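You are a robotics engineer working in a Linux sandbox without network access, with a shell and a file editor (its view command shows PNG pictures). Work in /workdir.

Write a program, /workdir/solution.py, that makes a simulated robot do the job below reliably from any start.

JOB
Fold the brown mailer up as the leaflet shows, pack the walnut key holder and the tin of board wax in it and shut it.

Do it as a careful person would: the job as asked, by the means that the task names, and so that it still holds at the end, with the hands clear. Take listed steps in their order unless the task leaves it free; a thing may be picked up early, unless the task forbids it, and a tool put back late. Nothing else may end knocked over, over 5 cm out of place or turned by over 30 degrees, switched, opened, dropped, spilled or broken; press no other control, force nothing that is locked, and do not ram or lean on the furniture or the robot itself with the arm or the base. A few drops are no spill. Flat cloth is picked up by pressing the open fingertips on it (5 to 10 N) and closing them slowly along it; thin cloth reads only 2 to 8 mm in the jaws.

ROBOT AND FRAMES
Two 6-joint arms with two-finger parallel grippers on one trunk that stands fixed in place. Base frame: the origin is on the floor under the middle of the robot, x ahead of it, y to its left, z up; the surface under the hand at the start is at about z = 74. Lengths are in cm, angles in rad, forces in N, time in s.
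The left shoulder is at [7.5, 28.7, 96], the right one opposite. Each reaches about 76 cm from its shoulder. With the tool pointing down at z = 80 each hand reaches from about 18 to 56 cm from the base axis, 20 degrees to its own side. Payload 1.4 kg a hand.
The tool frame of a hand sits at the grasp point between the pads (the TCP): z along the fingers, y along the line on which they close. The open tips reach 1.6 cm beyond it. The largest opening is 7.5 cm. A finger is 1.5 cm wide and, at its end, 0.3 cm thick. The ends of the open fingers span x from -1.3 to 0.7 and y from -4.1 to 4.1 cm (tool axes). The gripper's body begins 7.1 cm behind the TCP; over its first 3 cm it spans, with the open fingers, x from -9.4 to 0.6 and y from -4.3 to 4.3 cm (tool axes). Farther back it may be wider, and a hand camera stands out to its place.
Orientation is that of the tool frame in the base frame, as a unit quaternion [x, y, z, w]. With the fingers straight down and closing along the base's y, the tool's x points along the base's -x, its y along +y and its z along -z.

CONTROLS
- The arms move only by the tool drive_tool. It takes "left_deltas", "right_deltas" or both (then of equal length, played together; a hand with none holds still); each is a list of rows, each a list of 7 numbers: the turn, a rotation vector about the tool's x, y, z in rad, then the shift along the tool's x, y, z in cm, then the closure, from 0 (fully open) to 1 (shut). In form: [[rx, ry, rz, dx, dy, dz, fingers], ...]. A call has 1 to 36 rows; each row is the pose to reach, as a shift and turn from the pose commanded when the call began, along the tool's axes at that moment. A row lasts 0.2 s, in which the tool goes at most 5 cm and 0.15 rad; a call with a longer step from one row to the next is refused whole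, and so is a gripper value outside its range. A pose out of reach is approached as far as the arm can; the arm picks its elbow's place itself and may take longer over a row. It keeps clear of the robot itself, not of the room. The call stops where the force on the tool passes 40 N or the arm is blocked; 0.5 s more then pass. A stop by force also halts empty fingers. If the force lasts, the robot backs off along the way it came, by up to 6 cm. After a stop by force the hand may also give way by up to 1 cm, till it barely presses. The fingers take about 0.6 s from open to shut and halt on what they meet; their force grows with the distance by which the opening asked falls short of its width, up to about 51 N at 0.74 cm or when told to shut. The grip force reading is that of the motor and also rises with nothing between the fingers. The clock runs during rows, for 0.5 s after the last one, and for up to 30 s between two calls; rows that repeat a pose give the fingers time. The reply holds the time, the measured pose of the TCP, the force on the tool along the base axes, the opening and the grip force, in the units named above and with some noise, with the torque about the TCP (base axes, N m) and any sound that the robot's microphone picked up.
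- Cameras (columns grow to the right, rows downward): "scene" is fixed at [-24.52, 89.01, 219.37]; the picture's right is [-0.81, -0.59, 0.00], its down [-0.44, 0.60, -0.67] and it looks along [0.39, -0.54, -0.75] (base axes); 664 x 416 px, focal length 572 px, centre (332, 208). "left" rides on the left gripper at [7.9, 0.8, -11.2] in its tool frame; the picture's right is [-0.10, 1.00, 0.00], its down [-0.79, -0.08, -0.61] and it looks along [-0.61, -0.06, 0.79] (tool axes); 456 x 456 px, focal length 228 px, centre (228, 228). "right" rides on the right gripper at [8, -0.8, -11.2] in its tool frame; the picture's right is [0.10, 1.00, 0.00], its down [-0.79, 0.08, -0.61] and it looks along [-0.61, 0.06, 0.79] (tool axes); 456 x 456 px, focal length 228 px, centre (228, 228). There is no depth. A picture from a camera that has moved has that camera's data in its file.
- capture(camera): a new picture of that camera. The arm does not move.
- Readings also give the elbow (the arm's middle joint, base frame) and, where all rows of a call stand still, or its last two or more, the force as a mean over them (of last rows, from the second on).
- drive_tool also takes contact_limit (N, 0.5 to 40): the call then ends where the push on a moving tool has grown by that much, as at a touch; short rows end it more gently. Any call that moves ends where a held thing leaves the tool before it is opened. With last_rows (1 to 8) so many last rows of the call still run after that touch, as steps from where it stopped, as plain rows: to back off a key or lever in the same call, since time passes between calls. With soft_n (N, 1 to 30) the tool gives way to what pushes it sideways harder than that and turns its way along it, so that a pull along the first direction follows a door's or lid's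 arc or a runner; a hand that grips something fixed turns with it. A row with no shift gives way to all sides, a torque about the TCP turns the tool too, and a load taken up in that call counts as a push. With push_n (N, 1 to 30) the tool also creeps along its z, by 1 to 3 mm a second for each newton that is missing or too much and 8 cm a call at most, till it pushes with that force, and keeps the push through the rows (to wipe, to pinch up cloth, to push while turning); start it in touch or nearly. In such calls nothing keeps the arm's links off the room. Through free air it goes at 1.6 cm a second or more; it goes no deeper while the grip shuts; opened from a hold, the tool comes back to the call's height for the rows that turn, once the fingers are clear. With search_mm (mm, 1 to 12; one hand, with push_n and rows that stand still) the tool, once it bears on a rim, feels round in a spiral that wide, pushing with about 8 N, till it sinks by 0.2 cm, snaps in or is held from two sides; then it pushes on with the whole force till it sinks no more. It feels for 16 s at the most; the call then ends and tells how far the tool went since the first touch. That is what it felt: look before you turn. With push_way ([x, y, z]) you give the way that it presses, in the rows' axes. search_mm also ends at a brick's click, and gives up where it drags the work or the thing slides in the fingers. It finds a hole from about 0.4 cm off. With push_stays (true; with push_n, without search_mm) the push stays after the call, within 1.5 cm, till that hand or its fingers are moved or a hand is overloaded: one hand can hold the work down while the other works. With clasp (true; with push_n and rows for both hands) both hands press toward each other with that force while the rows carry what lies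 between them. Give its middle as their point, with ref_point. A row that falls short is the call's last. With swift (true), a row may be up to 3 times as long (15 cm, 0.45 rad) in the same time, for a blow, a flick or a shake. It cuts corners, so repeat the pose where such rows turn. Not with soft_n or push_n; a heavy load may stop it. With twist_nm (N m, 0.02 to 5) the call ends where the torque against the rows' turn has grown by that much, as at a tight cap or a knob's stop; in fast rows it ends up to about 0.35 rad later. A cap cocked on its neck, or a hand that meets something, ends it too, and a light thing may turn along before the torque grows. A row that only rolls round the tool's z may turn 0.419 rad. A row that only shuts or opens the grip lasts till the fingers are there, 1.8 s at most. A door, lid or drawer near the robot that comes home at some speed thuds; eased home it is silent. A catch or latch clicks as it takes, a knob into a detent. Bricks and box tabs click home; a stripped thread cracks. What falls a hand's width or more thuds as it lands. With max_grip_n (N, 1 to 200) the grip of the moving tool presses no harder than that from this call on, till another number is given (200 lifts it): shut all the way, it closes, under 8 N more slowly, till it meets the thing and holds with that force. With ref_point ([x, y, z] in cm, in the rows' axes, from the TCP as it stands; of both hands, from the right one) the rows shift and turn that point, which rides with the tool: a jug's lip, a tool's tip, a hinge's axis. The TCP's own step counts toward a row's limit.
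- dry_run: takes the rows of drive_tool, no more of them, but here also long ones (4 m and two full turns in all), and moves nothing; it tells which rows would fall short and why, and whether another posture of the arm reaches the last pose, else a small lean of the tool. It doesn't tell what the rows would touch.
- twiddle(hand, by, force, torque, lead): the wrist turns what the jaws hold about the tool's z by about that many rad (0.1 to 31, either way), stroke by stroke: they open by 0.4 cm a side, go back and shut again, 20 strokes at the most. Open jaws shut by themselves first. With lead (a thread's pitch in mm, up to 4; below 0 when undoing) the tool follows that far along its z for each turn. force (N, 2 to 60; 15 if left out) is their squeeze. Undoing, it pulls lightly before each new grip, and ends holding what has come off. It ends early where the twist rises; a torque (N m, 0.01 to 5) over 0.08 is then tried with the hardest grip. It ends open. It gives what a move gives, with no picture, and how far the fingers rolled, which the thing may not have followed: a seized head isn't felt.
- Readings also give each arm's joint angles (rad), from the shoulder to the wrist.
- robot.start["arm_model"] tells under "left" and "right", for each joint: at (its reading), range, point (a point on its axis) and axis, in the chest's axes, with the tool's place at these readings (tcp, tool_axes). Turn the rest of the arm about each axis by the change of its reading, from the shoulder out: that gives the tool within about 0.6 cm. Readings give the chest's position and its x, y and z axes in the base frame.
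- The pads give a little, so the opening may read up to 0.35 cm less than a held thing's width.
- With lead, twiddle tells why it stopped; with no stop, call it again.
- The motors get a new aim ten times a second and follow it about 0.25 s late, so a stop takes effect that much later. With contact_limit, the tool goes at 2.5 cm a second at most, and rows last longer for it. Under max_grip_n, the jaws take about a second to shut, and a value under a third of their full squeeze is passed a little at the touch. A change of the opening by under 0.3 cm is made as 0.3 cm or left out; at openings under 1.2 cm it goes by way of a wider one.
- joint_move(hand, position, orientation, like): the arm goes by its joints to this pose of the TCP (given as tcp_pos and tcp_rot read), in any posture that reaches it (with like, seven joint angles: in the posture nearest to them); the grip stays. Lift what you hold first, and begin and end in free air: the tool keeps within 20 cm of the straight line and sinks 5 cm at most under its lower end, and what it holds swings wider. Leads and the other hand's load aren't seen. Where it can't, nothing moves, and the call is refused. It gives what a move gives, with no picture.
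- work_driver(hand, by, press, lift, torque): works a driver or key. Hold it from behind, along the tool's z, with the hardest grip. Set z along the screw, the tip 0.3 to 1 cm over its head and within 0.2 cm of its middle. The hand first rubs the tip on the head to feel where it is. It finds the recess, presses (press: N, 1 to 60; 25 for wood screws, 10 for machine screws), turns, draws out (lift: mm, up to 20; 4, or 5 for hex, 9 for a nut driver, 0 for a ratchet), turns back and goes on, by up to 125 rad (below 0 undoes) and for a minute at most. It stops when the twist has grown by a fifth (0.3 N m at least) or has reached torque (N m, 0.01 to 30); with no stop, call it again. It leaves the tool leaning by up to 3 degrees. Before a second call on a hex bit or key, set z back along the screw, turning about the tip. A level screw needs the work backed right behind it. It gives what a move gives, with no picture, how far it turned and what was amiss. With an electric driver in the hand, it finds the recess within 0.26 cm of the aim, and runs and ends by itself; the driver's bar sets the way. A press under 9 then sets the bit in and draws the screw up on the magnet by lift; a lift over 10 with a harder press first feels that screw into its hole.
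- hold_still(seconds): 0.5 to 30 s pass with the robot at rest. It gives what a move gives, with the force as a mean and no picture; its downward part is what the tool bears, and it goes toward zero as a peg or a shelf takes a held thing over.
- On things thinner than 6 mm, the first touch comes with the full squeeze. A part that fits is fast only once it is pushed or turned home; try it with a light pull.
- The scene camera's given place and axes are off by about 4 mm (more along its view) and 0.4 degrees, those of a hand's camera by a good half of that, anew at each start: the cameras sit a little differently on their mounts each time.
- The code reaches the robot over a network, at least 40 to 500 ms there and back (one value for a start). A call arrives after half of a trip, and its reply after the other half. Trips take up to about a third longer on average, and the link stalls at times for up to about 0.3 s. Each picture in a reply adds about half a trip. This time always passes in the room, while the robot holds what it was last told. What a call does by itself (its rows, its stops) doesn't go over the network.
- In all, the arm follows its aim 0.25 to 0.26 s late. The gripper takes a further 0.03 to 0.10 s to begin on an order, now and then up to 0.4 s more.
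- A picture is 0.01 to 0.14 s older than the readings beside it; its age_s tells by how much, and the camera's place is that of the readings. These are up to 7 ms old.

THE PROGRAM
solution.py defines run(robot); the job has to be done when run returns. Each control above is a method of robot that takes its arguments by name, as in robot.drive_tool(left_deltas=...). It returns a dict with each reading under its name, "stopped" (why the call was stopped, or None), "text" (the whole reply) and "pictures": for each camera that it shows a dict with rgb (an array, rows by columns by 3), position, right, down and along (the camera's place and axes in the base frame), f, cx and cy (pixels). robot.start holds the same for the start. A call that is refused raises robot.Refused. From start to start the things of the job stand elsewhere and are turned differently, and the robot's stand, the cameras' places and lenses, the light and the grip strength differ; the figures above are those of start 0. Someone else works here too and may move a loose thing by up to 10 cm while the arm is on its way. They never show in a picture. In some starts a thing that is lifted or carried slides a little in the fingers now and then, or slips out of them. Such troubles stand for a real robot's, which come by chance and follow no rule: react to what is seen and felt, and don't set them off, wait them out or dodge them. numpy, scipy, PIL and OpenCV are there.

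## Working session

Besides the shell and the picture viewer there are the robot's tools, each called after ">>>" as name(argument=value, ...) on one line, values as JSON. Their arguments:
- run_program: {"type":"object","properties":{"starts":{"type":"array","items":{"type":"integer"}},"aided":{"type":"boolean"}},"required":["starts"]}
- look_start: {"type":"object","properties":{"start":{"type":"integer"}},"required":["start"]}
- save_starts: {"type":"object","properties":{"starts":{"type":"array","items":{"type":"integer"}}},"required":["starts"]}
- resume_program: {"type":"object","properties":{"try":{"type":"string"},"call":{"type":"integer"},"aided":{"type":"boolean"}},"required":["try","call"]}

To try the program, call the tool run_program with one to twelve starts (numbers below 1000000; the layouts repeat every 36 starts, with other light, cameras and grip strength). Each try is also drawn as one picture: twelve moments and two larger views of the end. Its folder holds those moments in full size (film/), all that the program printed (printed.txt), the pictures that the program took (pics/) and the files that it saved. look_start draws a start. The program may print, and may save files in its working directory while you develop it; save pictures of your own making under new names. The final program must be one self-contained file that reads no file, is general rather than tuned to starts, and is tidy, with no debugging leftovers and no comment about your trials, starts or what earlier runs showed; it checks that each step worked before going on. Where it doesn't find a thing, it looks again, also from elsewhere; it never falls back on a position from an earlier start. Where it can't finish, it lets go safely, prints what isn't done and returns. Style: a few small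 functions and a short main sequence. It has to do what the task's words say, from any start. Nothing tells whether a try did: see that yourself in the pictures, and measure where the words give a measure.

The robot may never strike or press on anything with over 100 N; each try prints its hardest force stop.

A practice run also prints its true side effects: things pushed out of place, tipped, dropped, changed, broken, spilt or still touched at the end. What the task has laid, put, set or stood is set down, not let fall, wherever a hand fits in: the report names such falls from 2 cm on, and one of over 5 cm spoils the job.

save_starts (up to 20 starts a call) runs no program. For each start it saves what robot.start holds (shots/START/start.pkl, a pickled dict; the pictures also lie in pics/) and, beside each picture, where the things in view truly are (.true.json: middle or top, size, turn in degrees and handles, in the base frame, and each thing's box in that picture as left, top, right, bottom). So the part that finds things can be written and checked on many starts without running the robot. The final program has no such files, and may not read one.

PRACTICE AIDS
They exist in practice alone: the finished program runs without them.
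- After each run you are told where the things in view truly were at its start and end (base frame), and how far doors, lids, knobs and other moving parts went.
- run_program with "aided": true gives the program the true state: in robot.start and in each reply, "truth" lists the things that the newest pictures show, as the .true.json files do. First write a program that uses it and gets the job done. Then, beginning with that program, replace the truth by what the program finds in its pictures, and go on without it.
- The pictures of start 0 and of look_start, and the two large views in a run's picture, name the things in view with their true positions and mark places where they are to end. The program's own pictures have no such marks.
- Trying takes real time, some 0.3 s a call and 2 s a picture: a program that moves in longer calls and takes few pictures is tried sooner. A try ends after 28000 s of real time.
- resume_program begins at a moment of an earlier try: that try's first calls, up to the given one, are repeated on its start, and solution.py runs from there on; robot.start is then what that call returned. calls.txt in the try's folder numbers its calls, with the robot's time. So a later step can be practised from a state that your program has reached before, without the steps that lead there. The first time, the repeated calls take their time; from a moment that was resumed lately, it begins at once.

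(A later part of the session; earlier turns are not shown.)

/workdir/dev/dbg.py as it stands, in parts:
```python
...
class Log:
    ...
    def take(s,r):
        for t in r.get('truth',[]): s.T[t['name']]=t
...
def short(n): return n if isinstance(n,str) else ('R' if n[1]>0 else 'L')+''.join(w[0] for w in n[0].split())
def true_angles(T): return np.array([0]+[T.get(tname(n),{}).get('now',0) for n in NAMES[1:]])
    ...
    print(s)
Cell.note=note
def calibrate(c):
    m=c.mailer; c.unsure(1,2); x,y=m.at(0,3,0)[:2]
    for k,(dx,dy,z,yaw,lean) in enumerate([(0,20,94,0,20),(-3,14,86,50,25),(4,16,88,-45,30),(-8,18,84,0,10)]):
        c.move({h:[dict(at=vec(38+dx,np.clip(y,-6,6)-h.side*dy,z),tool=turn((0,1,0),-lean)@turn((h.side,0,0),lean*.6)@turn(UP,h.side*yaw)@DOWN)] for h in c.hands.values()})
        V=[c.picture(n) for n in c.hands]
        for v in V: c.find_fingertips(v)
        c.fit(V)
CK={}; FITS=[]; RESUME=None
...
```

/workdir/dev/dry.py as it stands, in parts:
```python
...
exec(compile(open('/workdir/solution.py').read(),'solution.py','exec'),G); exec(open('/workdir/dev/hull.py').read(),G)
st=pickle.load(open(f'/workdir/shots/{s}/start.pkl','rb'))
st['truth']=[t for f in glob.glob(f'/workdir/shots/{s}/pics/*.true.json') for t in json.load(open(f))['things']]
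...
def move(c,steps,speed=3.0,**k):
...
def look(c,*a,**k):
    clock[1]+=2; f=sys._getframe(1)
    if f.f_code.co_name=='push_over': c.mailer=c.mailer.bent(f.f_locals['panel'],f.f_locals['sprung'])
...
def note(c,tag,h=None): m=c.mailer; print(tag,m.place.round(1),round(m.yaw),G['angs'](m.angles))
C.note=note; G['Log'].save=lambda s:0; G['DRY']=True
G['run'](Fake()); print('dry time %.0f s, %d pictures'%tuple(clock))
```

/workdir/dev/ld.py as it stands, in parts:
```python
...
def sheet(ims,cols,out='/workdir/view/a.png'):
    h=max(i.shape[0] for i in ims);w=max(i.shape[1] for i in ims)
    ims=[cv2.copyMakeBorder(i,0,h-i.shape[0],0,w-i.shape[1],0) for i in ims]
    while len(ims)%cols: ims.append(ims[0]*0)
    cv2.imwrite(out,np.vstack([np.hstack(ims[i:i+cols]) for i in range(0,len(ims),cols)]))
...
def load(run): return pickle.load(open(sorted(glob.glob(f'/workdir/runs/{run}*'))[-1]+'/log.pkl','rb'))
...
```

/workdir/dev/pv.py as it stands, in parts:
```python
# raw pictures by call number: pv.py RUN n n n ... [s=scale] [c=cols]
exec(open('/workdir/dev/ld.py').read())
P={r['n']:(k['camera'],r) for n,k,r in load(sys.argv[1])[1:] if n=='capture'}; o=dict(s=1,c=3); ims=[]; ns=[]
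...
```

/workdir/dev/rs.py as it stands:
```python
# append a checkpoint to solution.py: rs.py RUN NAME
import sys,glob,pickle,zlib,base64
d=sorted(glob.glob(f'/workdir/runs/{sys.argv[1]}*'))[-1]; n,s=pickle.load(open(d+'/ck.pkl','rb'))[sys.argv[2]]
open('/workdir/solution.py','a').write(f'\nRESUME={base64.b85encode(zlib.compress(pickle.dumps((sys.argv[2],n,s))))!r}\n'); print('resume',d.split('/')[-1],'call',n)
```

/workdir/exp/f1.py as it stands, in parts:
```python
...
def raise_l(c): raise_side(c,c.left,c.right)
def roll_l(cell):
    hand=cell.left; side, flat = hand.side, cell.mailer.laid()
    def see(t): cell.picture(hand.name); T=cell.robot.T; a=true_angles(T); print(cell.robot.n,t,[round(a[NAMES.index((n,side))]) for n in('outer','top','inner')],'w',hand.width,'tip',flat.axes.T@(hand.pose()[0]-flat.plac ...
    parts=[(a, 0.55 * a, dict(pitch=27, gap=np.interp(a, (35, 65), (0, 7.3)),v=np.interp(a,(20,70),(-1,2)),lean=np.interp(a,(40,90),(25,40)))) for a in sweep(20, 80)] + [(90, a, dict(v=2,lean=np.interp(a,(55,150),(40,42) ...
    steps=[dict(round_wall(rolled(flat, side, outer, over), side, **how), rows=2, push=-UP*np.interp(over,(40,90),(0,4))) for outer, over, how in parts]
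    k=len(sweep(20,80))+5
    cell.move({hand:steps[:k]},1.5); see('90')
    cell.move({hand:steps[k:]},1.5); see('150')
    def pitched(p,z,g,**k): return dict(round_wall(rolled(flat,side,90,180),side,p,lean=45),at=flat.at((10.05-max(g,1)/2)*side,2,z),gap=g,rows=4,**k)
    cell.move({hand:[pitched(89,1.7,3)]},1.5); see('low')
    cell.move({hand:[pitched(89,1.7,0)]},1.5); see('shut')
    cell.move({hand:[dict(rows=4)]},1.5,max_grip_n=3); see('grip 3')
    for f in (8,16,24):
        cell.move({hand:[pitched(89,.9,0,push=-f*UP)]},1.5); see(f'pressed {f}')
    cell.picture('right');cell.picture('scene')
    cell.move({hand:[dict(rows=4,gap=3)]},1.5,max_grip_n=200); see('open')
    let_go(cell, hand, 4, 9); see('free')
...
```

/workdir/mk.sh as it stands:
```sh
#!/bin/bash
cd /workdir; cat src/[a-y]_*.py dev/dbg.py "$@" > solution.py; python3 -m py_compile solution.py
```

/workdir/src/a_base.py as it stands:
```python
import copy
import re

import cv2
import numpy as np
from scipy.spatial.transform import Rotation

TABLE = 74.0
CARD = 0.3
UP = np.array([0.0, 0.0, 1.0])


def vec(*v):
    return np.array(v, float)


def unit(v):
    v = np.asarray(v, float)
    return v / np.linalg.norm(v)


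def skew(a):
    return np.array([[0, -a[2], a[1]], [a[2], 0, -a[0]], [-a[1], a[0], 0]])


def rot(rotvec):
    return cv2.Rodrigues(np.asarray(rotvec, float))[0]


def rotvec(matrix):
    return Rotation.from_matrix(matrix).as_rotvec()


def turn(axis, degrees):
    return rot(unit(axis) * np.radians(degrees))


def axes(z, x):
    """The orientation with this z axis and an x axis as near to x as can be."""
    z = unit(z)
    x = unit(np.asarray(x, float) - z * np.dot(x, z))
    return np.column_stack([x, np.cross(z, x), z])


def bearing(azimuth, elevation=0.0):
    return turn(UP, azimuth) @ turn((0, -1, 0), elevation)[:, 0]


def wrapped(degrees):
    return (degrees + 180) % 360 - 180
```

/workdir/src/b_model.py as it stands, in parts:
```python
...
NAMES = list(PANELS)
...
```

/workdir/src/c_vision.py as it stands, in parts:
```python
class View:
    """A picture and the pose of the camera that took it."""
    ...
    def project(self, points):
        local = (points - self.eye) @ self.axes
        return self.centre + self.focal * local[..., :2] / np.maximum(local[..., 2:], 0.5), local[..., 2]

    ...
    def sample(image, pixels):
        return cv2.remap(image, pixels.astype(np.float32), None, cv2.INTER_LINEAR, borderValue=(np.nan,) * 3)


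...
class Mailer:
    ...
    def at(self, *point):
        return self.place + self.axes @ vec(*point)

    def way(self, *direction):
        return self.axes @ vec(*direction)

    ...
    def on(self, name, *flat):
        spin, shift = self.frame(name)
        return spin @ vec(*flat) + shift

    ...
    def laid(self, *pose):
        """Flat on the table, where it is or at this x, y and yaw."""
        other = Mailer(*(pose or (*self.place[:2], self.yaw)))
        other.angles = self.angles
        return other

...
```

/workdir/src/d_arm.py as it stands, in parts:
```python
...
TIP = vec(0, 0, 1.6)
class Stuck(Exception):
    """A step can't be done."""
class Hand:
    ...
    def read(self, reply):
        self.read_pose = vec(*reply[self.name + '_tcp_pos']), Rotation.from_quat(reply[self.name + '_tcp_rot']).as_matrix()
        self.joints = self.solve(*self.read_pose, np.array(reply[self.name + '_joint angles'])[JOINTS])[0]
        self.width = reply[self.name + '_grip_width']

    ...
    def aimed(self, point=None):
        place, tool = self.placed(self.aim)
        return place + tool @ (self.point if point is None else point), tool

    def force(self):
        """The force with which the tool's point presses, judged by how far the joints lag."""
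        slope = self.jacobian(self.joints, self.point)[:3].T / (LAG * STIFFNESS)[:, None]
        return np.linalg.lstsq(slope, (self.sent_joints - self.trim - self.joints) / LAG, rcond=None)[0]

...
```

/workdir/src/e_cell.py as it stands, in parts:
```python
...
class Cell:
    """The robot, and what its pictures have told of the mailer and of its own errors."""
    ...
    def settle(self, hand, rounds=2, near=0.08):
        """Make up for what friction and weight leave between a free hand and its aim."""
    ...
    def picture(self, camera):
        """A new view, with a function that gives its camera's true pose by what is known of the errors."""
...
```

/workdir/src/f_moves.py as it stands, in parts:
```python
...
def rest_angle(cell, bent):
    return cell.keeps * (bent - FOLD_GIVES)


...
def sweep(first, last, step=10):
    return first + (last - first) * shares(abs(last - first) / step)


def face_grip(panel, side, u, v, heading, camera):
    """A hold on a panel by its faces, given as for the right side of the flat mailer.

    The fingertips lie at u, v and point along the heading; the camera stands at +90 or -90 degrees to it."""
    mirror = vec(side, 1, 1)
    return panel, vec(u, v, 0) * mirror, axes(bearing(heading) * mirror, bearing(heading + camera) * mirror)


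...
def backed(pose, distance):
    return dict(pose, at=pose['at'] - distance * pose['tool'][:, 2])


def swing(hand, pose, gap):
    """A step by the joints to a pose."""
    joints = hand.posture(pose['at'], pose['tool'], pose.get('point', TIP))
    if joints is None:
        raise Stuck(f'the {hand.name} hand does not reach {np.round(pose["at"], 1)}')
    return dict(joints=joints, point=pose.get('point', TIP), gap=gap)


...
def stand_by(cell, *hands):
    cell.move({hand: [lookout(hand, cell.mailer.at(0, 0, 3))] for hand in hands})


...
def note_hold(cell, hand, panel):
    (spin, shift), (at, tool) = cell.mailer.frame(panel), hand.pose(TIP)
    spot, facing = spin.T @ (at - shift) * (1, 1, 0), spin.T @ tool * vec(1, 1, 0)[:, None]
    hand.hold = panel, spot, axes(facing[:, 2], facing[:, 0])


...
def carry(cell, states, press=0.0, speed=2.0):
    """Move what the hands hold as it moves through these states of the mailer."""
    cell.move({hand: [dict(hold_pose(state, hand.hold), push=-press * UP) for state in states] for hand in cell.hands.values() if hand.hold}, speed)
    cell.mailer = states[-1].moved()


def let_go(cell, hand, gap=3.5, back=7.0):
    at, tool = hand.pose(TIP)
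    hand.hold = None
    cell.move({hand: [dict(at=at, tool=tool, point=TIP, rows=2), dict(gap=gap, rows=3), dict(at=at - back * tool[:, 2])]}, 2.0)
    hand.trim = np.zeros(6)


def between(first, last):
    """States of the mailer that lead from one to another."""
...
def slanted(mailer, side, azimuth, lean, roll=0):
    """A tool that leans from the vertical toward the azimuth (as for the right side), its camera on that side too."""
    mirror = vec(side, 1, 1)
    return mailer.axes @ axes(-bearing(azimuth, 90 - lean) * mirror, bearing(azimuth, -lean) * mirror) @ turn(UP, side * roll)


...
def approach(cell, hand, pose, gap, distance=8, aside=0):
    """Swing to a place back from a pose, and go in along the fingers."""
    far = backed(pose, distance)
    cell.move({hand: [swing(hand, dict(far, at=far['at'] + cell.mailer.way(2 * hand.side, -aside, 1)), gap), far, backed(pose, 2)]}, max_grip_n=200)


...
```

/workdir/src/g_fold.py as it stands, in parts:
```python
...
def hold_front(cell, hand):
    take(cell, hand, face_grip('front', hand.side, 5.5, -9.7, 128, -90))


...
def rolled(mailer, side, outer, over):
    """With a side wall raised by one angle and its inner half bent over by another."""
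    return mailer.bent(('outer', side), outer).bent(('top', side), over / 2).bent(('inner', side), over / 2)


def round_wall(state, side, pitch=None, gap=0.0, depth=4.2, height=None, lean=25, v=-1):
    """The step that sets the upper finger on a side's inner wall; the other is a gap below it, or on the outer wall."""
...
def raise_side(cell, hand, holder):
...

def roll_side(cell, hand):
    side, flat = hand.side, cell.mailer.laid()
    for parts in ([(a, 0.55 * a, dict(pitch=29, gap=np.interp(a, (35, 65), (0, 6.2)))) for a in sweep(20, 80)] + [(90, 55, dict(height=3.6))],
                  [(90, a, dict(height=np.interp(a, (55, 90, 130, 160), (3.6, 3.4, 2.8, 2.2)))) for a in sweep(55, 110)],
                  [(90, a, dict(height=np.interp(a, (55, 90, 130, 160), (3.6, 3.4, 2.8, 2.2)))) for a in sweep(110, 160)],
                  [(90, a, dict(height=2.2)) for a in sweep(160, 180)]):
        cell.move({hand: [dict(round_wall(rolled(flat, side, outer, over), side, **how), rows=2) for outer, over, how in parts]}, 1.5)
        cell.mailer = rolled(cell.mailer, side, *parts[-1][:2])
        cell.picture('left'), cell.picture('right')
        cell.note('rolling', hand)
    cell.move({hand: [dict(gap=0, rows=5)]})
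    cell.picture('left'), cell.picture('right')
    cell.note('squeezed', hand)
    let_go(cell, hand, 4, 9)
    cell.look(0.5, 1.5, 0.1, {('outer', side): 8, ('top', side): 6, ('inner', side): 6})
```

```bash
cd /workdir; cut -c1-220 runs/059_start9/printed.txt | head -14; cat dev/pr.sh
```

```text
196 90 [90, 86, 13] w 6.6 tip [-8.21  2.24  3.91] F [ 2.    1.13 -4.97] [43.2, 2.2, 74.1] -90.0
198 150 [90, 98, 13] w 3.23 tip [-8.23  1.34  1.69] F [-1.26 -0.44 -2.32] [43.1, 2.2, 74.1] -89.0
200 low [90, 98, 13] w 2.92 tip [-8.36  1.57  1.5 ] F [-0.82 -0.1   0.87] [43.2, 2.2, 74.1] -89.0
202 shut [90, 69, 13] w 0.85 tip [-9.37  1.79  1.58] F [-0.34  0.05  0.94] [43.3, 2.1, 74.1] -90.0
204 grip 3 [90, 69, 13] w 0.92 tip [-9.31  1.76  1.58] F [-0.14  1.03 -0.33] [43.3, 2.1, 74.1] -90.0
206 pressed 8 [90, 80, 13] w 0.95 tip [-9.22  1.91  1.35] F [  0.88   4.88 -13.57] [43.3, 2.1, 74.1] -90.0
208 pressed 16 [90, 81, 13] w 0.95 tip [-9.17  1.95  1.33] F [  0.89   4.69 -21.27] [43.3, 2.1, 74.1] -90.0
STUCK stopped in row 6 (left hand): the arm was blocked; the commanded pose is now the measured one ['roll_l:1169', 'move:560']
[212] end: [42.6  2.6  0.3] -88 t0 true [43.6  2.1  0.3] -89 t1 q[131   7] front=88/88 back=92/91 Rfe=77/77 Rbe=88/87 Lfe=76/90 Lbe=83/90 Lo=16/90 Lt=10/84 Li=8/13
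#!/bin/bash
# head of the newest printed.txt, compact
sed -e 's/ t0 true.* t0 q/ q/' $(ls -d /workdir/runs/* | tail -1)/printed.txt | grep -v '== ' | head -${1:-14} | cut -c1-190
```

```bash
cd /workdir; python3 - <<'E'
import re
p='src/g_fold.py'; s=open(p).read()
s=s[:s.index('def roll_side')]+'''def roll_side(cell, hand):
    """Stand a side wall up, roll its inner half over between the fingers and squeeze it till its tabs catch."""
    side, flat = hand.side, cell.mailer.laid()
    rising = [round_wall(rolled(flat, side, a, 0.55 * a), side, 27, np.interp(a, (35, 65), (0, 7.3))) for a in sweep(20, 80)]
    rolling = [dict(round_wall(rolled(flat, side, 90, a), side, depth=np.interp(a, (55, 90, 150), (3.7, 3.9, 4.8)), height=np.interp(a, (55, 90, 150), (2.2, 2, 1.6))),
                    push=-np.interp(a, (40, 90), (0, 4)) * UP) for a in sweep(45, 150)]
    low = [dict(round_wall(flat, side, 89), at=flat.at((10.05 - max(gap, 1) / 2) * side, -1, 1.6), gap=gap, rows=4) for gap in (3, 0)]
    cell.move({hand: [dict(step, rows=2) for step in rising + rolling] + low}, 1.5)
    cell.see('shut', hand)
    cell.move({hand: [dict(rows=4), dict(push=-16 * UP, rows=4), dict(push=-16 * UP, rows=3)]}, 1.5, max_grip_n=3)
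    cell.see('pressed', hand)
    cell.move({hand: [dict(rows=4)]}, max_grip_n=200)
    let_go(cell, hand, 4, 9)
    cell.mailer = rolled(cell.mailer, side, 90, 180)
    cell.look(0.5, 1.5, 0.1, {('outer', side): 4, ('top', side): 4, ('inner', side): 4})


def seat_side(cell, hand):
    """Press on the top of a rolled wall till its tabs are home."""
    pose = dict(round_wall(cell.mailer.laid(), hand.side, 36), at=cell.mailer.laid().at(8 * hand.side, -1, 6.3))
    cell.move({hand: [dict(at=hand.aimed()[0] + 3 * UP, gap=0), dict(pose, at=pose['at'] + 2 * UP)]})
    cell.move({hand: [dict(pose, push=-force * UP, rows=4) for force in (4, 12, 22, 22)]}, 1)
    cell.move({hand: [dict(rows=3), dict(at=pose['at'] + 6 * UP)]})


def hold_side(cell, hand):
    """Grip a finished side wall from above and press it on the table."""
    panel, spot, facing = face_grip(('outer', hand.side), hand.side, 13, -1, 155, 90)
    take(cell, hand, (panel, spot + WALL / 2 * UP, facing))
    carry(cell, [cell.mailer.laid()], 8)
'''
open(p,'w').write(s)
p='src/f_moves.py'; s=open(p).read()
s=s.replace("spot, facing = spin.T @ (at - shift) * (1, 1, 0), ","spot, facing = spin.T @ (at - shift) * (1, 1, 0) + WALL / 2 * (panel[0] == 'outer') * UP, ")
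open(p,'w').write(s)
p='src/a_base.py'; s=open(p).read()
s=s.replace("CARD = 0.3\n","CARD = 0.3\nWALL = 0.67  # between the two halves of a side wall\n")
open(p,'w').write(s)
p='dev/dbg.py'; s=open(p).read()
s=s.replace("Cell.note=note\n","""Cell.note=note
def see(c,tag,h,cams=None):
    if 'DRY' in globals(): return
    for n in cams or [h.name]: c.picture(n)
    T=c.robot.T; a=true_angles(T); m=c.mailer.laid(); t=T['brown mailer']
    print(f"[{c.robot.n}] {tag}",' '.join(f'{short(n)}={y:.0f}' for n,y in zip(NAMES,a) if abs(y)>3 and (isinstance(n,str) or n[1]==h.side)),'w',h.width,'tip',(m.axes.T@(h.pose(TIP)[0]-m.place)).round(1),'F',(m.axes.T@h.force()).round(0),t['centre'],t['yaw'])
Cell.see=see
""")
open(p,'w').write(s)
p='exp/f1.py'; s=open(p).read()
s=s[:s.index('def roll_l')]+'''def roll_l(c): roll_side(c,c.left)
def seat_l(c): seat_side(c,c.left)
def swap4(c): let_go(c,c.right); stand_by(c,c.right); hold_side(c,c.left)
def raise_r(c): raise_side(c,c.right,c.left)
def roll_r(c): roll_side(c,c.right)
def seat_r(c): seat_side(c,c.right); stand_by(c,c.right); c.look()
STEPS=[begin,slide,pinch,scoop,front,hold,take_back_ear,back,stand_front,swap,ears_l,swap2,ears_r,swap3,raise_l,roll_l,seat_l,swap4,raise_r,roll_r,seat_r]
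'''
open(p,'w').write(s)
E
./mk.sh exp/f1.py; python3 dev/rs.py 058 seat_l; python3 dev/dry.py 9 | cut -c1-200
```

```text
resume 058_start9 call 230
   !! l card 0.5 fing:tuck swap4:1180 hold_side:1080 take:763 fork:756
== swap4 [42.6  2.3 74.2] -88 front=88 back=92 lid=-2 Rfe=77 Rbe=88 Rw=-2 Lfe=76 Lbe=83 Lo=90 Lt=90 Li=91 Lw=-1
tilted [42.6  2.4 75.9] -88 front=88 back=92 lid=-2 Rfe=77 Rbe=88 Ro=-4 Rw=-2 Lfe=76 Lbe=83 Lo=90 Lt=90 Li=91 Lw=-1
   !! r table 0.5 , r card 0.6 fing:Ri raise_r:1181 raise_side:1045
raised [42.6  2.3 74.2] -88 front=88 back=92 lid=-2 Rfe=77 Rbe=88 Ro=25 Rt=6 Ri=6 Rw=-2 Lfe=76 Lbe=83 Lo=90 Lt=90 Li=91 Lw=-1
== raise_r [42.6  2.3 74.2] -88 front=88 back=92 lid=-2 Rfe=77 Rbe=88 Ro=25 Rt=6 Ri=6 Rw=-2 Lfe=76 Lbe=83 Lo=90 Lt=90 Li=91 Lw=-1
   !! r card -1.2 fing:Ri roll_r:1182 roll_side:1059
== roll_r [42.6  2.3 74.2] -88 front=88 back=92 lid=-2 Rfe=77 Rbe=88 Ro=90 Rt=90 Ri=90 Rw=-2 Lfe=76 Lbe=83 Lo=90 Lt=90 Li=91 Lw=-1
== seat_r [42.6  2.3 74.2] -88 front=88 back=92 lid=-2 Rfe=77 Rbe=88 Ro=90 Rt=90 Ri=90 Rw=-2 Lfe=76 Lbe=83 Lo=90 Lt=90 Li=91 Lw=-1
dry time 52 s, 12 pictures
```

>>> resume_program(try="058_start9", call=230, aided=true)

```text
start 9: the program ran to its end; ended at 471 s after 35 calls; force stops 0; side effects: order box left side is still touched; order box left inner is still touched; picture: runs/060_start9/film.png
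truly, at the start (base frame, cm): brown mailer middle [44.8, 1.3, 74.1], turned -76.0 degrees; walnut key holder middle [42.8, 35.0, 74.9], turned 156.0 degrees; brown mailer inside top [45.2, 1.4, 74.3], turned -76.0 degrees; tin of board wax middle [42.3, -29.7, 74.9], turned 151.0 degrees; brown mailer left front ear middle [33.3, 10.9, 74.1], turned to -0.0 degrees (shut 90.0, open 0.0); brown mailer right front ear middle [39.1, -12.6, 74.1], turned to -0.0 degrees (shut 90.0, open 0.0); brown mailer left outer wall middle [41.7, 13.9, 74.1], turned to -0.0 degrees (shut 90.0, open 0.0); brown mailer left wall top middle [40.9, 17.3, 74.1], turned to 0.0 degrees (shut 90.0, open 0.0); brown mailer left inner wall middle [40.1, 20.6, 74.1], turned to 0.0 degrees (shut 90.0, open 0.0); brown mailer front wall middle [36.1, -0.9, 74.1], turned to 0.0 degrees (shut 90.0, open 0.0); brown mailer right outer wall middle [48.0, -11.3, 74.1], turned to -0.0 degrees (shut 90.0, open 0.0); brown mailer right wall top middle [48.8, -14.7, 74.1], turned to 0.0 degrees (shut 90.0, open 0.0); brown mailer left back ear middle [50.6, 15.2, 74.1], turned to 0.0 degrees (shut 90.0, open 0.0); brown mailer right inner wall middle [49.6, -18.1, 74.1], turned to 0.0 degrees (shut 90.0, open 0.0); brown mailer back wall middle [53.6, 3.5, 74.1], turned to -0.0 degrees (shut 90.0, open 0.0); brown mailer right back ear middle [56.4, -8.3, 74.1], turned to 0.0 degrees (shut 90.0, open 0.0)
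truly, at the end (base frame, cm): brown mailer middle [42.8, 2.8, 74.3], turned -88.0 degrees; walnut key holder middle [42.8, 35.0, 74.9], turned 156.0 degrees; brown mailer inside top [43.2, 2.8, 74.4], turned -88.0 degrees; tin of board wax middle [42.3, -27.7, 74.9], turned 150.0 degrees; brown mailer left front ear middle [39.1, 12.2, 77.2], turned to 89.5 degrees (shut 90.0, open 0.0); brown mailer left outer wall middle [42.4, 12.7, 77.3], turned to 89.6 degrees (shut 90.0, open 0.0); brown mailer left inner wall middle [42.4, 12.0, 77.3], turned to 85.8 degrees (shut 90.0, open 0.0); brown mailer left wall top middle [42.4, 12.4, 80.4], turned to 94.6 degrees (shut 90.0, open 0.0); brown mailer front wall middle [36.9, 2.6, 77.4], turned to 89.0 degrees (shut 90.0, open 0.0); brown mailer left lid wing middle [48.5, 14.2, 86.2], turned to -1.0 degrees (shut 90.0, open 0.0); brown mailer back wall middle [48.8, 3.1, 77.4], turned to 89.1 degrees (shut 90.0, open 0.0); brown mailer lid middle [48.9, 3.2, 86.3], turned to -0.0 degrees (shut 90.0, open 0.0); brown mailer right inner wall middle [43.2, -6.3, 77.5], turned to 86.1 degrees (shut 90.0, open 0.0); brown mailer right wall top middle [43.2, -6.7, 80.6], turned to 93.2 degrees (shut 90.0, open 0.0); brown mailer right outer wall middle [43.2, -7.0, 77.5], turned to 89.6 degrees (shut 90.0, open 0.0); brown mailer right lid wing middle [49.4, -7.8, 86.5], turned to 0.1 degrees (shut 90.0, open 0.0)
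truly, parts that move: brown mailer left front ear turns from 90 (shut) to 0 (open) degrees: -0 at the start, -0 to 89.6 on the way, 89.5 at the end; brown mailer right front ear turns from 90 (shut) to 0 (open) degrees: -0 at the start, -0 to 89.8 on the way, 89.5 at the end; brown mailer left outer wall turns from 90 (shut) to 0 (open) degrees: -0 at the start, -0 to 90 on the way, 89.6 at the end; brown mailer left wall top turns from 90 (shut) to 0 (open) degrees: 0 at the start, 0 to 94.8 on the way, 94.6 at the end; brown mailer left inner wall turns from 90 (shut) to 0 (open) degrees: 0 at the start, 0 to 107 on the way, 85.8 at the end; brown mailer front wall turns from 90 (shut) to 0 (open) degrees: 0 at the start, 0 to 89 on the way, 89 at the end; brown mailer right outer wall turns from 90 (shut) to 0 (open) degrees: -0 at the start, -0 to 90.3 on the way, 89.6 at the end; brown mailer right wall top turns from 90 (shut) to 0 (open) degrees: 0 at the start, 0 to 98.6 on the way, 93.2 at the end
[241] == swap4: [42.6  2.7  0.2] -87 t0 true [42.8  2.4  0.3] -87 t1 q[239  43] front=88/88 back=92/91 Rfe=77/77 Rbe=88/84 Lfe=76/90 Lbe=83/90 Lo=88/90 Lt=87/95 Li=91/86
[245] tilted: [42.6  3.   2.1] -88 t12 true [42.7  2.7  2.1] -88 t12 q[119  24] front=88/88 back=92/91 Rfe=77/77 Rbe=88/84 Lfe=76/90 Lbe=83/90 Lo=89/90 Lt=87/95 Li=91/86
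[250] raised: [42.6  2.7  0.6] -88 t3 true [42.8  2.6  0.7] -88 t3 q[364  30] front=87/88 back=91/91 Rfe=77/77 Rbe=87/84 Lfe=77/90 Lbe=83/90 Lo=88/90 Lt=88/95 Li=91/86 | tip [20.4 -1.7  2.2] F [-2.  3.  0.] w 0.0
[250] == raise_r: [42.6  2.7  0.6] -88 t3 true [42.8  2.6  0.7] -88 t3 q[364  30] front=87/88 back=91/91 Rfe=77/77 Rbe=87/84 Lfe=77/90 Lbe=83/90 Lo=88/90 Lt=88/95 Li=91/86
[253] shut front=88 back=89 Rfe=90 Rbe=90 Ro=90 Rt=76 Ri=104 w 0.88 tip [ 9.2 -2.   1.2] F [ 0.  2. -3.] [43.0, 2.8, 74.3] -87.0
   SOUND 254 heard: click, click
[255] pressed front=88 back=89 Rfe=90 Rbe=90 Ro=90 Rt=81 Ri=99 w 0.99 tip [ 9.2 -2.5  0.6] F [  2.  -0. -12.] [42.7, 2.7, 74.2] -88.0
[259] == roll_r: [42.5  2.9  0.4] -88 t2 true [42.7  2.7  0.3] -88 t1 q[162  45] front=87/89 back=91/89 Rfe=77/90 Rbe=87/90 Ro=90/90 Rt=89/81 Ri=89/98 Lfe=77/90 Lbe=83/90 Lo=88/90 Lt=89/94 Li=92/86
[265] == seat_r: [42.6  2.9  0.4] -88 t1 true [42.8  2.8  0.3] -88 t1 q[229  45] front=87/89 back=91/89 Rfe=77/90 Rbe=87/90 Ro=90/90 Rt=89/93 Ri=89/86 Rw=-4/0 Lfe=77/90 Lbe=83/90 Lo=88/90 Lt=89/95 Li=92/86
```

```bash
cd /workdir; cat > dev/it1.py <<'E'
exec(open('/workdir/dev/ld.py').read())
import json
ims=[];n=0
for s in range(36):
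    st=pickle.load(open(f'shots/{s}/start.pkl','rb')); row=[]
    for name in('walnut key holder','tin of board wax'):
        best=None
        for cam in('scene','left','right'):
            T={t['name']:t for t in json.load(open(glob.glob(f'shots/{s}/pics/*{cam}.true.json')[0]))['things']}
            if name in T: row.append(cam[0]); best=(cam,T[name]) if best is None or s%2 else best
        row.append('|')
        if best and s<24:
            cam,t=best; v=View(st['pictures'][cam]); p,d=v.project(vec(*t['centre'])); r=int(8*v.focal/d)
            im=cv2.getRectSubPix(st['pictures'][cam]['rgb'],(2*r,2*r),tuple(map(float,p)))[:,:,::-1]; im=cv2.resize(im,(110,110),interpolation=cv2.INTER_CUBIC); cv2.putText(im,f'{s}{cam[0]}',(2,10),0,.4,(0,255,255)); ims.append(im)
    print(s,''.join(row),end='  ')
print(t); sheet(ims,10)
E
python3 dev/it1.py
```

```text
0 slr|slr|  1 slr|slr|  2 slr|slr|  3 slr|slr|  4 slr|slr|  5 slr|slr|  6 slr|slr|  7 slr|slr|  8 slr|slr|  9 slr|slr|  10 slr|slr|  11 slr|slr|  12 slr|slr|  13 slr|slr|  14 slr|slr|  15 slr|slr|  16 slr|slr|  17 slr|slr|  18 slr|slr|  19 slr|slr|  20 slr|slr|  21 slr|slr|  22 slr|slr|  23 slr|slr|  24 slr|slr|  25 slr|slr|  26 slr|slr|  27 slr|slr|  28 slr|slr|  29 slr|slr|  30 slr|slr|  31 slr|slr|  32 slr|slr|  33 slr|slr|  34 slr|slr|  35 slr|slr|  {'name': 'tin of board wax', 'centre': [46.1, -27.6, 74.9], 'size': [5.4, 5.4, 1.8], 'yaw': 36.0, 'tilt': 0, 'foot_top_z': [74.0, 75.8], 'box': [349, 198, 386, 227]}
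```

View /workdir/view/a.png

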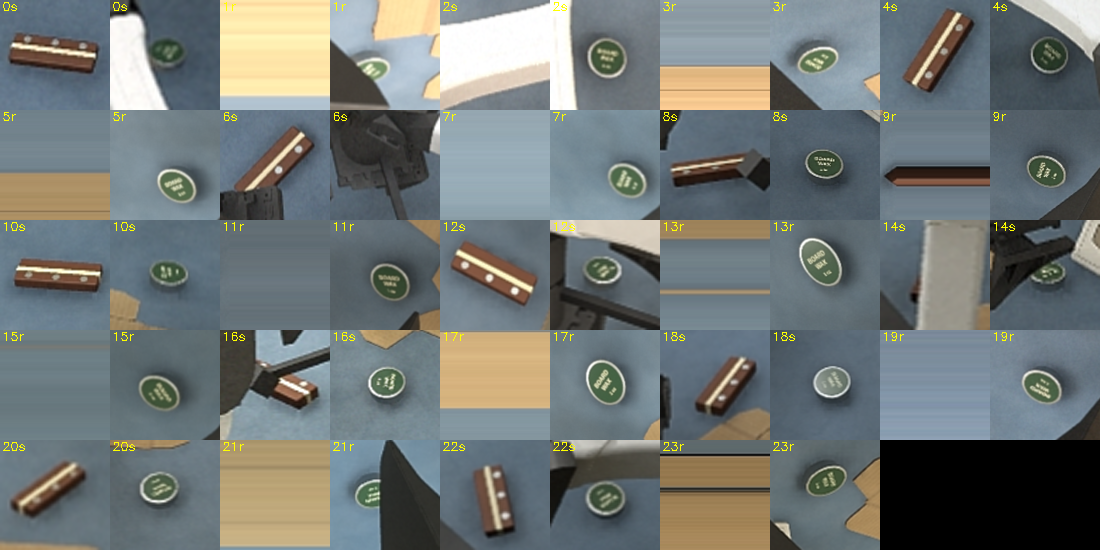

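```bash
cd /workdir; cat > dev/it2.py <<'E'
exec(open('/workdir/dev/ld.py').read())
import json
R={}
for s in range(36):
    st=pickle.load(open(f'shots/{s}/start.pkl','rb'))
    for cam in('scene','left','right'):
        T={t['name']:t for t in json.load(open(glob.glob(f'shots/{s}/pics/*{cam}.true.json')[0]))['things']}
        v=View(st['pictures'][cam]); L=np.log(v.rgb+4); rg,bg=L[...,0]-L[...,1],L[...,2]-L[...,1]
        tab=(bg-rg>.15); t=np.median(rg[tab]),np.median(bg[tab]); R.setdefault('table',[]).append(t)
        tan=v.tan>.8
        if cam!='scene': R.setdefault('tan',[]).append((np.median(rg[tan])-t[0],np.median(bg[tan])-t[1]))
        for name,h in(('walnut key holder',5),('tin of board wax',1.6)):
            o=T[name]; g=np.stack(np.meshgrid(np.linspace(-h,h,15),np.linspace(-1.5,1.5,15),.9),-1).reshape(-1,3)@turn(UP,o['yaw']).T+o['centre']
            p=v.project(g)[0]; a,b=v.sample(rg,p[None])[0]-t[0],v.sample(bg,p[None])[0]-t[1]
            if np.isfinite(a).all(): R.setdefault(name[:3]+cam[0].replace('l','r'),[]).append((np.median(a),np.median(b)))
for k,a in R.items(): print(k,len(a),'rg',np.percentile(np.array(a)[:,0],[0,10,25,50,75,90,100]),'bg',np.percentile(np.array(a)[:,1],[0,10,25,50,75,90,100]))
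E
python3 dev/it2.py 2>&1 | grep -v Warn
```

```text
  return _methods._mean(a, axis=axis, dtype=dtype,
  ret = ret.dtype.type(ret / rcount)
table 108 rg [nan nan nan nan nan nan nan] bg [nan nan nan nan nan nan nan]
wals 34 rg [0.09 0.18 0.22 0.29 0.38 0.44 0.49] bg [-0.36 -0.34 -0.31 -0.27 -0.19 -0.17 -0.07]
tins 34 rg [-0.09 -0.06 -0.04 -0.01  0.08  0.17  0.21] bg [-0.41 -0.4  -0.38 -0.35 -0.25 -0.15 -0.12]
tan 72 rg [nan nan nan nan nan nan nan] bg [nan nan nan nan nan nan nan]
walr 30 rg [-0.01  0.05  0.24  0.33  0.44  0.5   0.52] bg [-0.39 -0.34 -0.31 -0.26 -0.19 -0.02  0.  ]
tinr 40 rg [-0.16 -0.07 -0.01  0.    0.02  0.07  0.18] bg [-0.43 -0.38 -0.35 -0.29 -0.02  0.    0.02]
```

```bash
cd /workdir; cat > dev/it2.py <<'E'
exec(open('/workdir/dev/ld.py').read())
import json
R={}
for s in range(36):
    st=pickle.load(open(f'shots/{s}/start.pkl','rb'))
    for cam in('scene','left','right'):
        T={t['name']:t for t in json.load(open(glob.glob(f'shots/{s}/pics/*{cam}.true.json')[0]))['things']}
        v=View(st['pictures'][cam]); L=np.log(v.rgb+4); rg,bg=L[...,0]-L[...,1],L[...,2]-L[...,1]; H=rg+bg; C=rg-bg
        g=np.stack(np.meshgrid(np.arange(35,70.),np.arange(-50,60.),74),-1).reshape(-1,3); p=v.project(g)[0]
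        h,c=v.sample(H,p[None])[0],v.sample(C,p[None])[0]; ok=np.isfinite(h); h,c=h[ok],c[ok]; lo=c<np.percentile(c,30); t=np.median(h[lo]),np.median(c[lo]); R.setdefault('table'+cam[0].replace('l','r'),[]).append(t)
        tan=c>t[1]+.6
        if tan.sum()>50: R.setdefault('tan',[]).append((np.percentile(h[tan],10)-t[0],np.median(c[tan])-t[1]))
        for name,k in(('walnut key holder',5),('tin of board wax',1.6)):
            o=T[name]; g=np.stack(np.meshgrid(np.linspace(-k,k,15),np.linspace(-1.5,1.5,15),.9),-1).reshape(-1,3)@turn(UP,o['yaw']).T+o['centre']
            p=v.project(g)[0]; a,b=v.sample(H,p[None])[0]-t[0],v.sample(C,p[None])[0]-t[1]
            if np.isfinite(a).all() and cam!='scene': i=np.argsort(a)[170 if k>2 else 55]; R.setdefault(name[:3],[]).append((a[i],b[i]))
for k,a in R.items(): print(k,len(a),'h',np.percentile(np.array(a)[:,0],[0,10,25,50,75,90,100]),'c',np.percentile(np.array(a)[:,1],[0,10,25,50,75,90,100]))
E
python3 dev/it2.py 2>&1 | grep -v Warn
```

```text
tables 36 h [-0.11 -0.09 -0.08 -0.06 -0.05 -0.04 -0.01] c [-0.36 -0.28 -0.27 -0.23 -0.18 -0.15 -0.07]
tan 106 h [-0.16 -0.12 -0.11 -0.11 -0.1  -0.09 -0.07] c [0.63 0.71 0.73 0.74 0.76 0.77 0.78]
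tabler 72 h [-0.14 -0.09 -0.08 -0.07 -0.05 -0.04 -0.01] c [-0.45 -0.31 -0.26 -0.23 -0.18 -0.13 -0.01]
wal 31 h [0.   0.05 0.14 0.17 0.18 0.19 0.2 ] c [0.   0.36 0.72 0.84 0.94 1.   1.04]
tin 41 h [-0.68 -0.56 -0.51 -0.39 -0.04 -0.01  0.01] c [-0.02  0.06  0.24  0.3   0.33  0.38  0.41]
```

```bash
cd /workdir; cat > src/c_wares.py <<'E'
TOP_VIEW = np.stack(np.meshgrid(np.arange(12, 80, 0.2), np.arange(-70, 80, 0.2), TABLE), -1)[:, :, 0]
ITEM_HEIGHT = 1.8


class Item:
    """A thing to be packed: the size and height of its coloured patch, a test for that colour, and where it was seen."""

    def __init__(self, name, size, level, coloured):
        self.name, self.size, self.level, self.coloured = name, vec(*size), level, coloured
        self.place, self.yaw = None, 0.0

    def spotted(self, view):
        """Take the item's place from the view, if that shows all of it."""
        red, green, blue = np.moveaxis(np.log(view.rgb + 4), 2, 0)
        warm, pink = red - blue, red + blue - 2 * green
        table = warm <= np.percentile(warm, 20)
        patch = self.coloured(warm - np.median(warm[table]), pink - np.median(pink[table])).astype(np.float32)
        mask = np.uint8(view.sample(patch, view.project(TOP_VIEW + self.level * UP)[0]) > 0.5)
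        mask = cv2.morphologyEx(cv2.morphologyEx(mask, cv2.MORPH_CLOSE, np.ones((7, 7))), cv2.MORPH_OPEN, np.ones((5, 5)))
        for outline in sorted(cv2.findContours(mask, cv2.RETR_EXTERNAL, cv2.CHAIN_APPROX_NONE)[0], key=cv2.contourArea, reverse=True):
            middle, sides, yaw = cv2.minAreaRect(TOP_VIEW[outline[:, 0, 1], outline[:, 0, 0], :2].astype(np.float32))
            excess = np.sort(sides)[::-1] - self.size
            if np.all((excess > -0.7) & (excess < 2.3)) and cv2.contourArea(outline) * 0.04 > 0.65 * np.prod(sides):
                self.place, self.yaw, self.sides = vec(*middle, TABLE), yaw + 90 * (sides[0] < sides[1]), sides
                return True
        return False


def wares():
    """The key holder by its red-brown wood, and the tin by its green label."""
    return (Item('key holder', (12, 4.2), 0.9, lambda warm, pink: (warm > 0.35) & (pink > 0.03)),
            Item('tin', (4.7, 4.7), 1.8, lambda warm, pink: (warm < 0.55) & (pink < -0.2)))
E
cat > dev/it3.py <<'E'
exec(open('/workdir/dev/ld.py').read())
import json
for k,name in enumerate(('walnut key holder','tin of board wax')):
  for cam in('scene','left','right'):
    E=[];miss=[]
    for s in range(36):
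        st=pickle.load(open(f'shots/{s}/start.pkl','rb')); it=wares()[k]
        o={t['name']:t for t in json.load(open(glob.glob(f'shots/{s}/pics/*{cam}.true.json')[0]))['things']}[name]; v=View(st['pictures'][cam]); p=v.project(vec(*o['centre']))[0]
        if it.spotted(v): E.append((np.linalg.norm(it.place[:2]-o['centre'][:2]),abs(wrapped(2*(it.yaw-o['yaw']))/2)*(1-k),*sorted(it.sides)))
        elif (p>20).all() and (p<2*v.centre-20).all(): miss.append(s)
    print(name,cam,len(E),'miss',miss); E and print(np.percentile(E,[0,50,90,100],axis=0).T.round(1).tolist())
E
python3 dev/it3.py
```

```text
walnut key holder scene 19 miss [2, 3, 5, 7, 8, 13, 14, 15, 16, 19, 20, 21, 24, 25, 26, 30, 33]
[[0.1, 0.8, 1.5, 1.9], [0.2, 0.7, 2.2, 6.0], [3.5, 5.0, 5.7, 6.0], [12.0, 12.5, 13.8, 13.9]]
walnut key holder left 22 miss [1, 4, 5, 6, 7, 15, 20, 24, 25, 28, 31, 34]
[[0.3, 1.4, 3.0, 4.6], [0.0, 2.1, 5.2, 6.3], [4.3, 4.7, 5.2, 5.6], [12.0, 12.6, 13.4, 13.8]]
walnut key holder right 1 miss [4, 20]
[[2.1, 2.1, 2.1, 2.1], [1.9, 1.9, 1.9, 1.9], [4.3, 4.3, 4.3, 4.3], [12.7, 12.7, 12.7, 12.7]]
tin of board wax scene 19 miss [3, 6, 7, 9, 11, 12, 18, 20, 22, 23, 24, 25, 28, 31, 33, 34, 35]
[[0.3, 0.4, 0.7, 1.0], [0.0, 0.0, 0.0, 0.0], [4.2, 4.2, 4.4, 4.4], [4.2, 4.4, 4.6, 4.8]]
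tin of board wax left 4 miss [14]
[[3.2, 3.8, 5.8, 6.5], [0.0, 0.0, 0.0, 0.0], [4.2, 4.7, 4.9, 5.0], [4.4, 4.8, 5.1, 5.2]]
tin of board wax right 21 miss [0, 1, 3, 7, 12, 13, 14, 21, 22, 23, 26, 28, 29, 34]
[[0.0, 1.1, 3.2, 3.6], [0.0, 0.0, 0.0, 0.0], [4.1, 4.4, 4.6, 4.8], [4.2, 4.4, 4.6, 4.8]]
```

```bash
cd /workdir; cat > src/h_pack.py <<'E'
def upright(azimuth, lean):
    """A tool that points down, with its camera toward the azimuth and leaning that way."""
    return axes(-bearing(azimuth, 90 - lean), bearing(azimuth))


def grasp_pose(hand, item):
    """Across the key holder's width; the tin is taken with the camera toward the robot."""
    if item.size[0] == item.size[1]:
        return dict(at=item.place + 0.6 * UP, tool=upright(175, 20), point=(0, 0, 1.2))
    return dict(at=item.place + 0.6 * UP, tool=upright(45 + (item.yaw - 45) % 180, 10), point=(0, 0, 1.4))


def holds(hand, item):
    return abs(hand.width - item.width) < 0.6


def pick(cell, hand, item):
    """Find an item from just above it, grip it and lift it; its place under the tool, which then stands for the tool's point."""
    for _ in range(5):
        pose, expected = grasp_pose(hand, item), item.place
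        cell.move({hand: [swing(hand, dict(pose, at=pose['at'] + 16 * UP), 7.5), dict(at=pose['at'] + 6 * UP)]}, max_grip_n=200)
        cell.settle(hand, 1, 0.2)
        if not item.spotted(cell.picture(hand.name)):
            raise Stuck('not seen')
        print('  seen', item.place, item.yaw, item.sides, [(t['centre'], t['yaw']) for n, t in cell.robot.T.items() if item.name in n and 'goal' not in n])
        if np.linalg.norm(item.place - expected) > 3:
            continue
        pose = grasp_pose(hand, item)
        cell.move({hand: [dict(pose, at=pose['at'] + 2.5 * UP)]}, 1.5)
        cell.settle(hand, 1, 0.15)
        cell.move({hand: [pose]}, 0.7)
        cell.move({hand: [dict(gap=0, rows=6)]}, max_grip_n=25)
        at, tool = hand.pose()
        cell.move({hand: [dict(point=hand.point - tool.T @ UP * (at[2] - TABLE), at=vec(*at[:2], TABLE + 3))]}, 1.5)
        print('  held', hand.width, at)
        if holds(hand, item):
            return
        cell.move({hand: [dict(gap=7.5, rows=3)]}, max_grip_n=200)
    raise Stuck(f'the {item.name} slips from the {hand.name} hand')


def release(cell, hand, item):
    at, tool = hand.aimed()
    cell.move({hand: [dict(gap=item.width + 1, rows=4), dict(at=at - 12 * tool[:, 2])]}, 1.5, max_grip_n=200)
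    hand.trim = np.zeros(6)


def pack(cell, hand, item, v, tool, shove=0.0):
    """Carry an item over the mailer, lower it to the floor this far back, and slide it on by the shove."""
    cell.move({hand: [dict(at=hand.aimed()[0] + 9 * UP)]})
    cell.move({hand: [dict(at=cell.mailer.at(0, v - 3, 11), tool=tool)]})
    cell.look()
    cell.note('over', hand)
    rest = cell.mailer.at(0, v, CARD / 2 + abs(tool[2, 1]) * item.width / 2)
    cell.move({hand: [dict(at=rest + cell.mailer.way(0, -v / 6, 6.5))]}, 1.5)
    cell.settle(hand, 1, 0.15)
    cell.move({hand: [dict(at=rest), dict(push=-2 * UP, rows=2), dict(at=rest + cell.mailer.way(0, shove, 0), rows=3)]}, 1)
    cell.see('down', hand)
    release(cell, hand, item)
    stand_by(cell, hand)


def pack_wares(cell, key_holder, tin):
    pick(cell, cell.left, key_holder)
    pack(cell, cell.left, key_holder, 3.0, turn(cell.mailer.way(1, 0, 0), 17) @ upright(cell.mailer.yaw + 180, 10))
    pick(cell, cell.right, tin)
    pack(cell, cell.right, tin, -2.5, upright(cell.mailer.yaw - 90, 20), 0.9)


def fold_wing(cell, hand):
    """Push a wing round with one finger while the other goes behind the lid, and squeeze the two together."""
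    side, wing, start = hand.side, ('wing', hand.side), cell.mailer

    def step(angle):
        azimuth, state = np.interp(angle, (90, 180), (38, 0)), start.bent(wing, angle)
        touch, gap = state.on(wing, 12.7 * side, 18.6, -CARD / 2), np.interp(angle, (30, 90, 180), (3, 6, 0.6))
        if angle >= 90:
            gap = 8.3 * np.cos(np.radians(angle / 2))
        across = state.way(*bearing(azimuth - 90) * (side, 1, 1))
        return dict(at=touch - across * gap / 2, tool=slanted(state, side, azimuth, 50), point=TIP, gap=gap, rows=2)

    approach(cell, hand, step(-30), 3)
    cell.move({hand: [step(a) for a in sweep(-30, 90)]}, 1.5)
    cell.see('90', hand)
    cell.move({hand: [step(a) for a in sweep(90, 175)] + [dict(gap=0, rows=3)]}, 1.5)
    cell.see('shut', hand)
    cell.move({hand: [step(a) for a in sweep(175, 90, 20)] + [dict(gap=7.5, rows=2), backed(dict(step(90), gap=7.5), 9)]}, 1.5)
    cell.mailer = start.bent(wing, rest_angle(cell, 172))
    stand_by(cell, hand)
    cell.look(creases={wing: 10, 'lid': 5})


def fold_tuck(cell, hand, most=125):
    """Grip the tuck and bend it, with the lid leaning back so that the hand needn't go low."""
    take(cell, hand, face_grip('tuck', hand.side, 1, 26, -90, 90))
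    start, rest = cell.mailer, rest_angle(cell, most)
    bent = start.bent('tuck', most).bent('lid', 62 - most)
    carry(cell, between(start, bent))
    cell.see('bent', hand)
    carry(cell, between(bent, start.bent('tuck', rest).bent('lid', 12)) + between(start.bent('tuck', rest).bent('lid', 12), start.bent('tuck', rest).bent('lid', -5)))
    let_go(cell, hand)
    stand_by(cell, hand)
    cell.look(creases={'tuck': 10, 'lid': 8})


def round_tuck(state, side, pitch, gap=None, depth=2.4, lean=20):
    """The step that sets one finger on the lid near the tuck; the other is a gap away, or on the tuck."""
    upper = state.on('lid', side, 23.64 - depth, -CARD / 2)
    if gap:
        across = state.way(0, np.cos(np.radians(pitch)), np.sin(np.radians(pitch)))
    else:
        across = upper - state.on('tuck', side, 26.8, -CARD / 2)
        gap, across = np.linalg.norm(across), unit(across)
    out = state.way(side, 0, 0)
    return dict(at=upper - across * gap / 2, tool=axes(side * np.cross(across, out) - np.tan(np.radians(lean)) * out, out), point=TIP, gap=gap, rows=2)


def shut_lid(cell, hand):
    side, start = hand.side, cell.mailer

    def lowering(lid):
        return round_tuck(start.bent('lid', lid), side, np.interp(lid, (-10, 55), (-20, 0)), 7.5)

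    first = lowering(start['lid'] - 10)
    cell.move({hand: [swing(hand, backed(first, 9), 7.5), first]}, 1.5, max_grip_n=200)
    cell.move({hand: [lowering(a) for a in sweep(start['lid'] - 10, 52)]}, 1.5)
    cell.mailer = start.bent('lid', 52)
    cell.look(creases={'lid': 4, 'tuck': 4})
    cell.note('lowered', hand)
    start = cell.mailer
    cell.move({hand: [round_tuck(start.bent('lid', 54).bent('tuck', a), side, None) for a in sweep(start['tuck'] - 10, 115)]}, 1.5)
    cell.mailer = start.bent('lid', 54).bent('tuck', 110)
    cell.look(creases={'lid': 4, 'tuck': 8})
    cell.note('pinched', hand)
    start = cell.mailer
    cell.move({hand: [round_tuck(start.bent('lid', a).bent('tuck', 115), side, None) for a in sweep(54, 71, 5)]}, 1.5)
    cell.see('in', hand, ('left', 'right'))
    cell.move({hand: [dict(round_tuck(start.bent('lid', 71), side, 20, 7.5), rows=4)] + [round_tuck(start.bent('lid', a), side, 15, 7.5) for a in sweep(71, 90, 5)]}, 1.5)
    cell.see('shut', hand, ('left', 'right'))
    cell.move({hand: [dict(push=-force * UP, rows=4) for force in (5, 12, 20)]})
    cell.see('pressed', hand, ('left', 'right'))
    cell.move({hand: [dict(rows=3), dict(at=hand.aimed()[0] + 8 * UP)]})
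    cell.mailer = start.bent('lid', 90).bent('tuck', 90)
    stand_by(cell, hand)
    cell.look(creases={'lid': 8})
E
python3 - <<'E'
p='/workdir/src/c_wares.py'; s=open(p).read()
s=s.replace("def __init__(self, name, size, level, coloured):\n        self.name, self.size,","def __init__(self, name, width, size, level, coloured):\n        self.name, self.width, self.size,").replace("= name, vec(*size)","= name, width, vec(*size)")
s=s.replace("Item('key holder', (12","Item('key holder', 4.2, (12").replace("Item('tin', (4.7","Item('tin', 5.4, (4.7")
open(p,'w').write(s)
p='/workdir/exp/f1.py'; s=open(p).read()
s=s.replace("STEPS=[","""def packing(c):
    let_go(c,c.left); stand_by(c,c.left); c.look(); k,t=wares()
    for it,n in((k,'walnut key holder'),(t,'tin of board wax')): it.place=vec(*c.robot.T[n]['centre'][:2],TABLE); it.yaw=c.robot.T[n]['yaw']
    pack_wares(c,k,t); c.look()
def wing_r(c): hold_front(c,c.left); carry(c,[c.mailer.laid()],8); fold_wing(c,c.right)
def wing_l(c): let_go(c,c.left); stand_by(c,c.left); hold_front(c,c.right); carry(c,[c.mailer.laid()],8); fold_wing(c,c.left)
def tuck(c): fold_tuck(c,c.left); let_go(c,c.right); stand_by(c,c.right)
def lid(c): shut_lid(c,c.left)
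STEPS=[""").replace("seat_r]","seat_r,packing,wing_r,wing_l,tuck,lid]")
open(p,'w').write(s)
p='/workdir/dev/dry.py'; s=open(p).read()
s=s.replace("C.note=note;","C.note=note; G['holds']=lambda *a:True; G['Item'].spotted=lambda s,v:setattr(s,'sides',0) or True;")
open(p,'w').write(s)
E
./mk.sh exp/f1.py; python3 dev/rs.py 060 seat_r; python3 dev/dry.py 9 | grep -v '^[a-z]' | cut -c1-170 | sed 's/\(== [a-z_]*\).*/\1/'
```

```text
resume 060_start9 call 265
   !! l card 0.2 fing:lid packing:1362 let_go:808
  seen [42.8 35.  74. ] 156.0 0 [([42.8, 35.0, 74.9], 156.0)]
  held 0.27 [42.79 35.   74.6 ]
   !! l card -0.0 fing:tuck packing:1364 pack_wares:1178 pack:1164
   !! l card -0.1 fing:lid packing:1364 pack_wares:1178 pack:1172 release:1157
  seen [ 42.3 -27.7  74. ] 150.0 0 [([42.3, -27.7, 74.9], 150.0)]
  held 0.27 [ 42.29 -27.7   74.6 ]
   !! r card 0.3 fing:lid packing:1364 pack_wares:1180 pack:1168
   !! r card -0.2 fing:lid packing:1364 pack_wares:1180 pack:1170
   !! r card -0.2 fing:lid packing:1364 pack_wares:1180 pack:1172 release:1157
== packing
STUCK the right hand does not reach [ 56.2 -14.5  93. ] ['wing_r:1365', 'fold_wing:1195', 'approach:845', 'swing:755']
```

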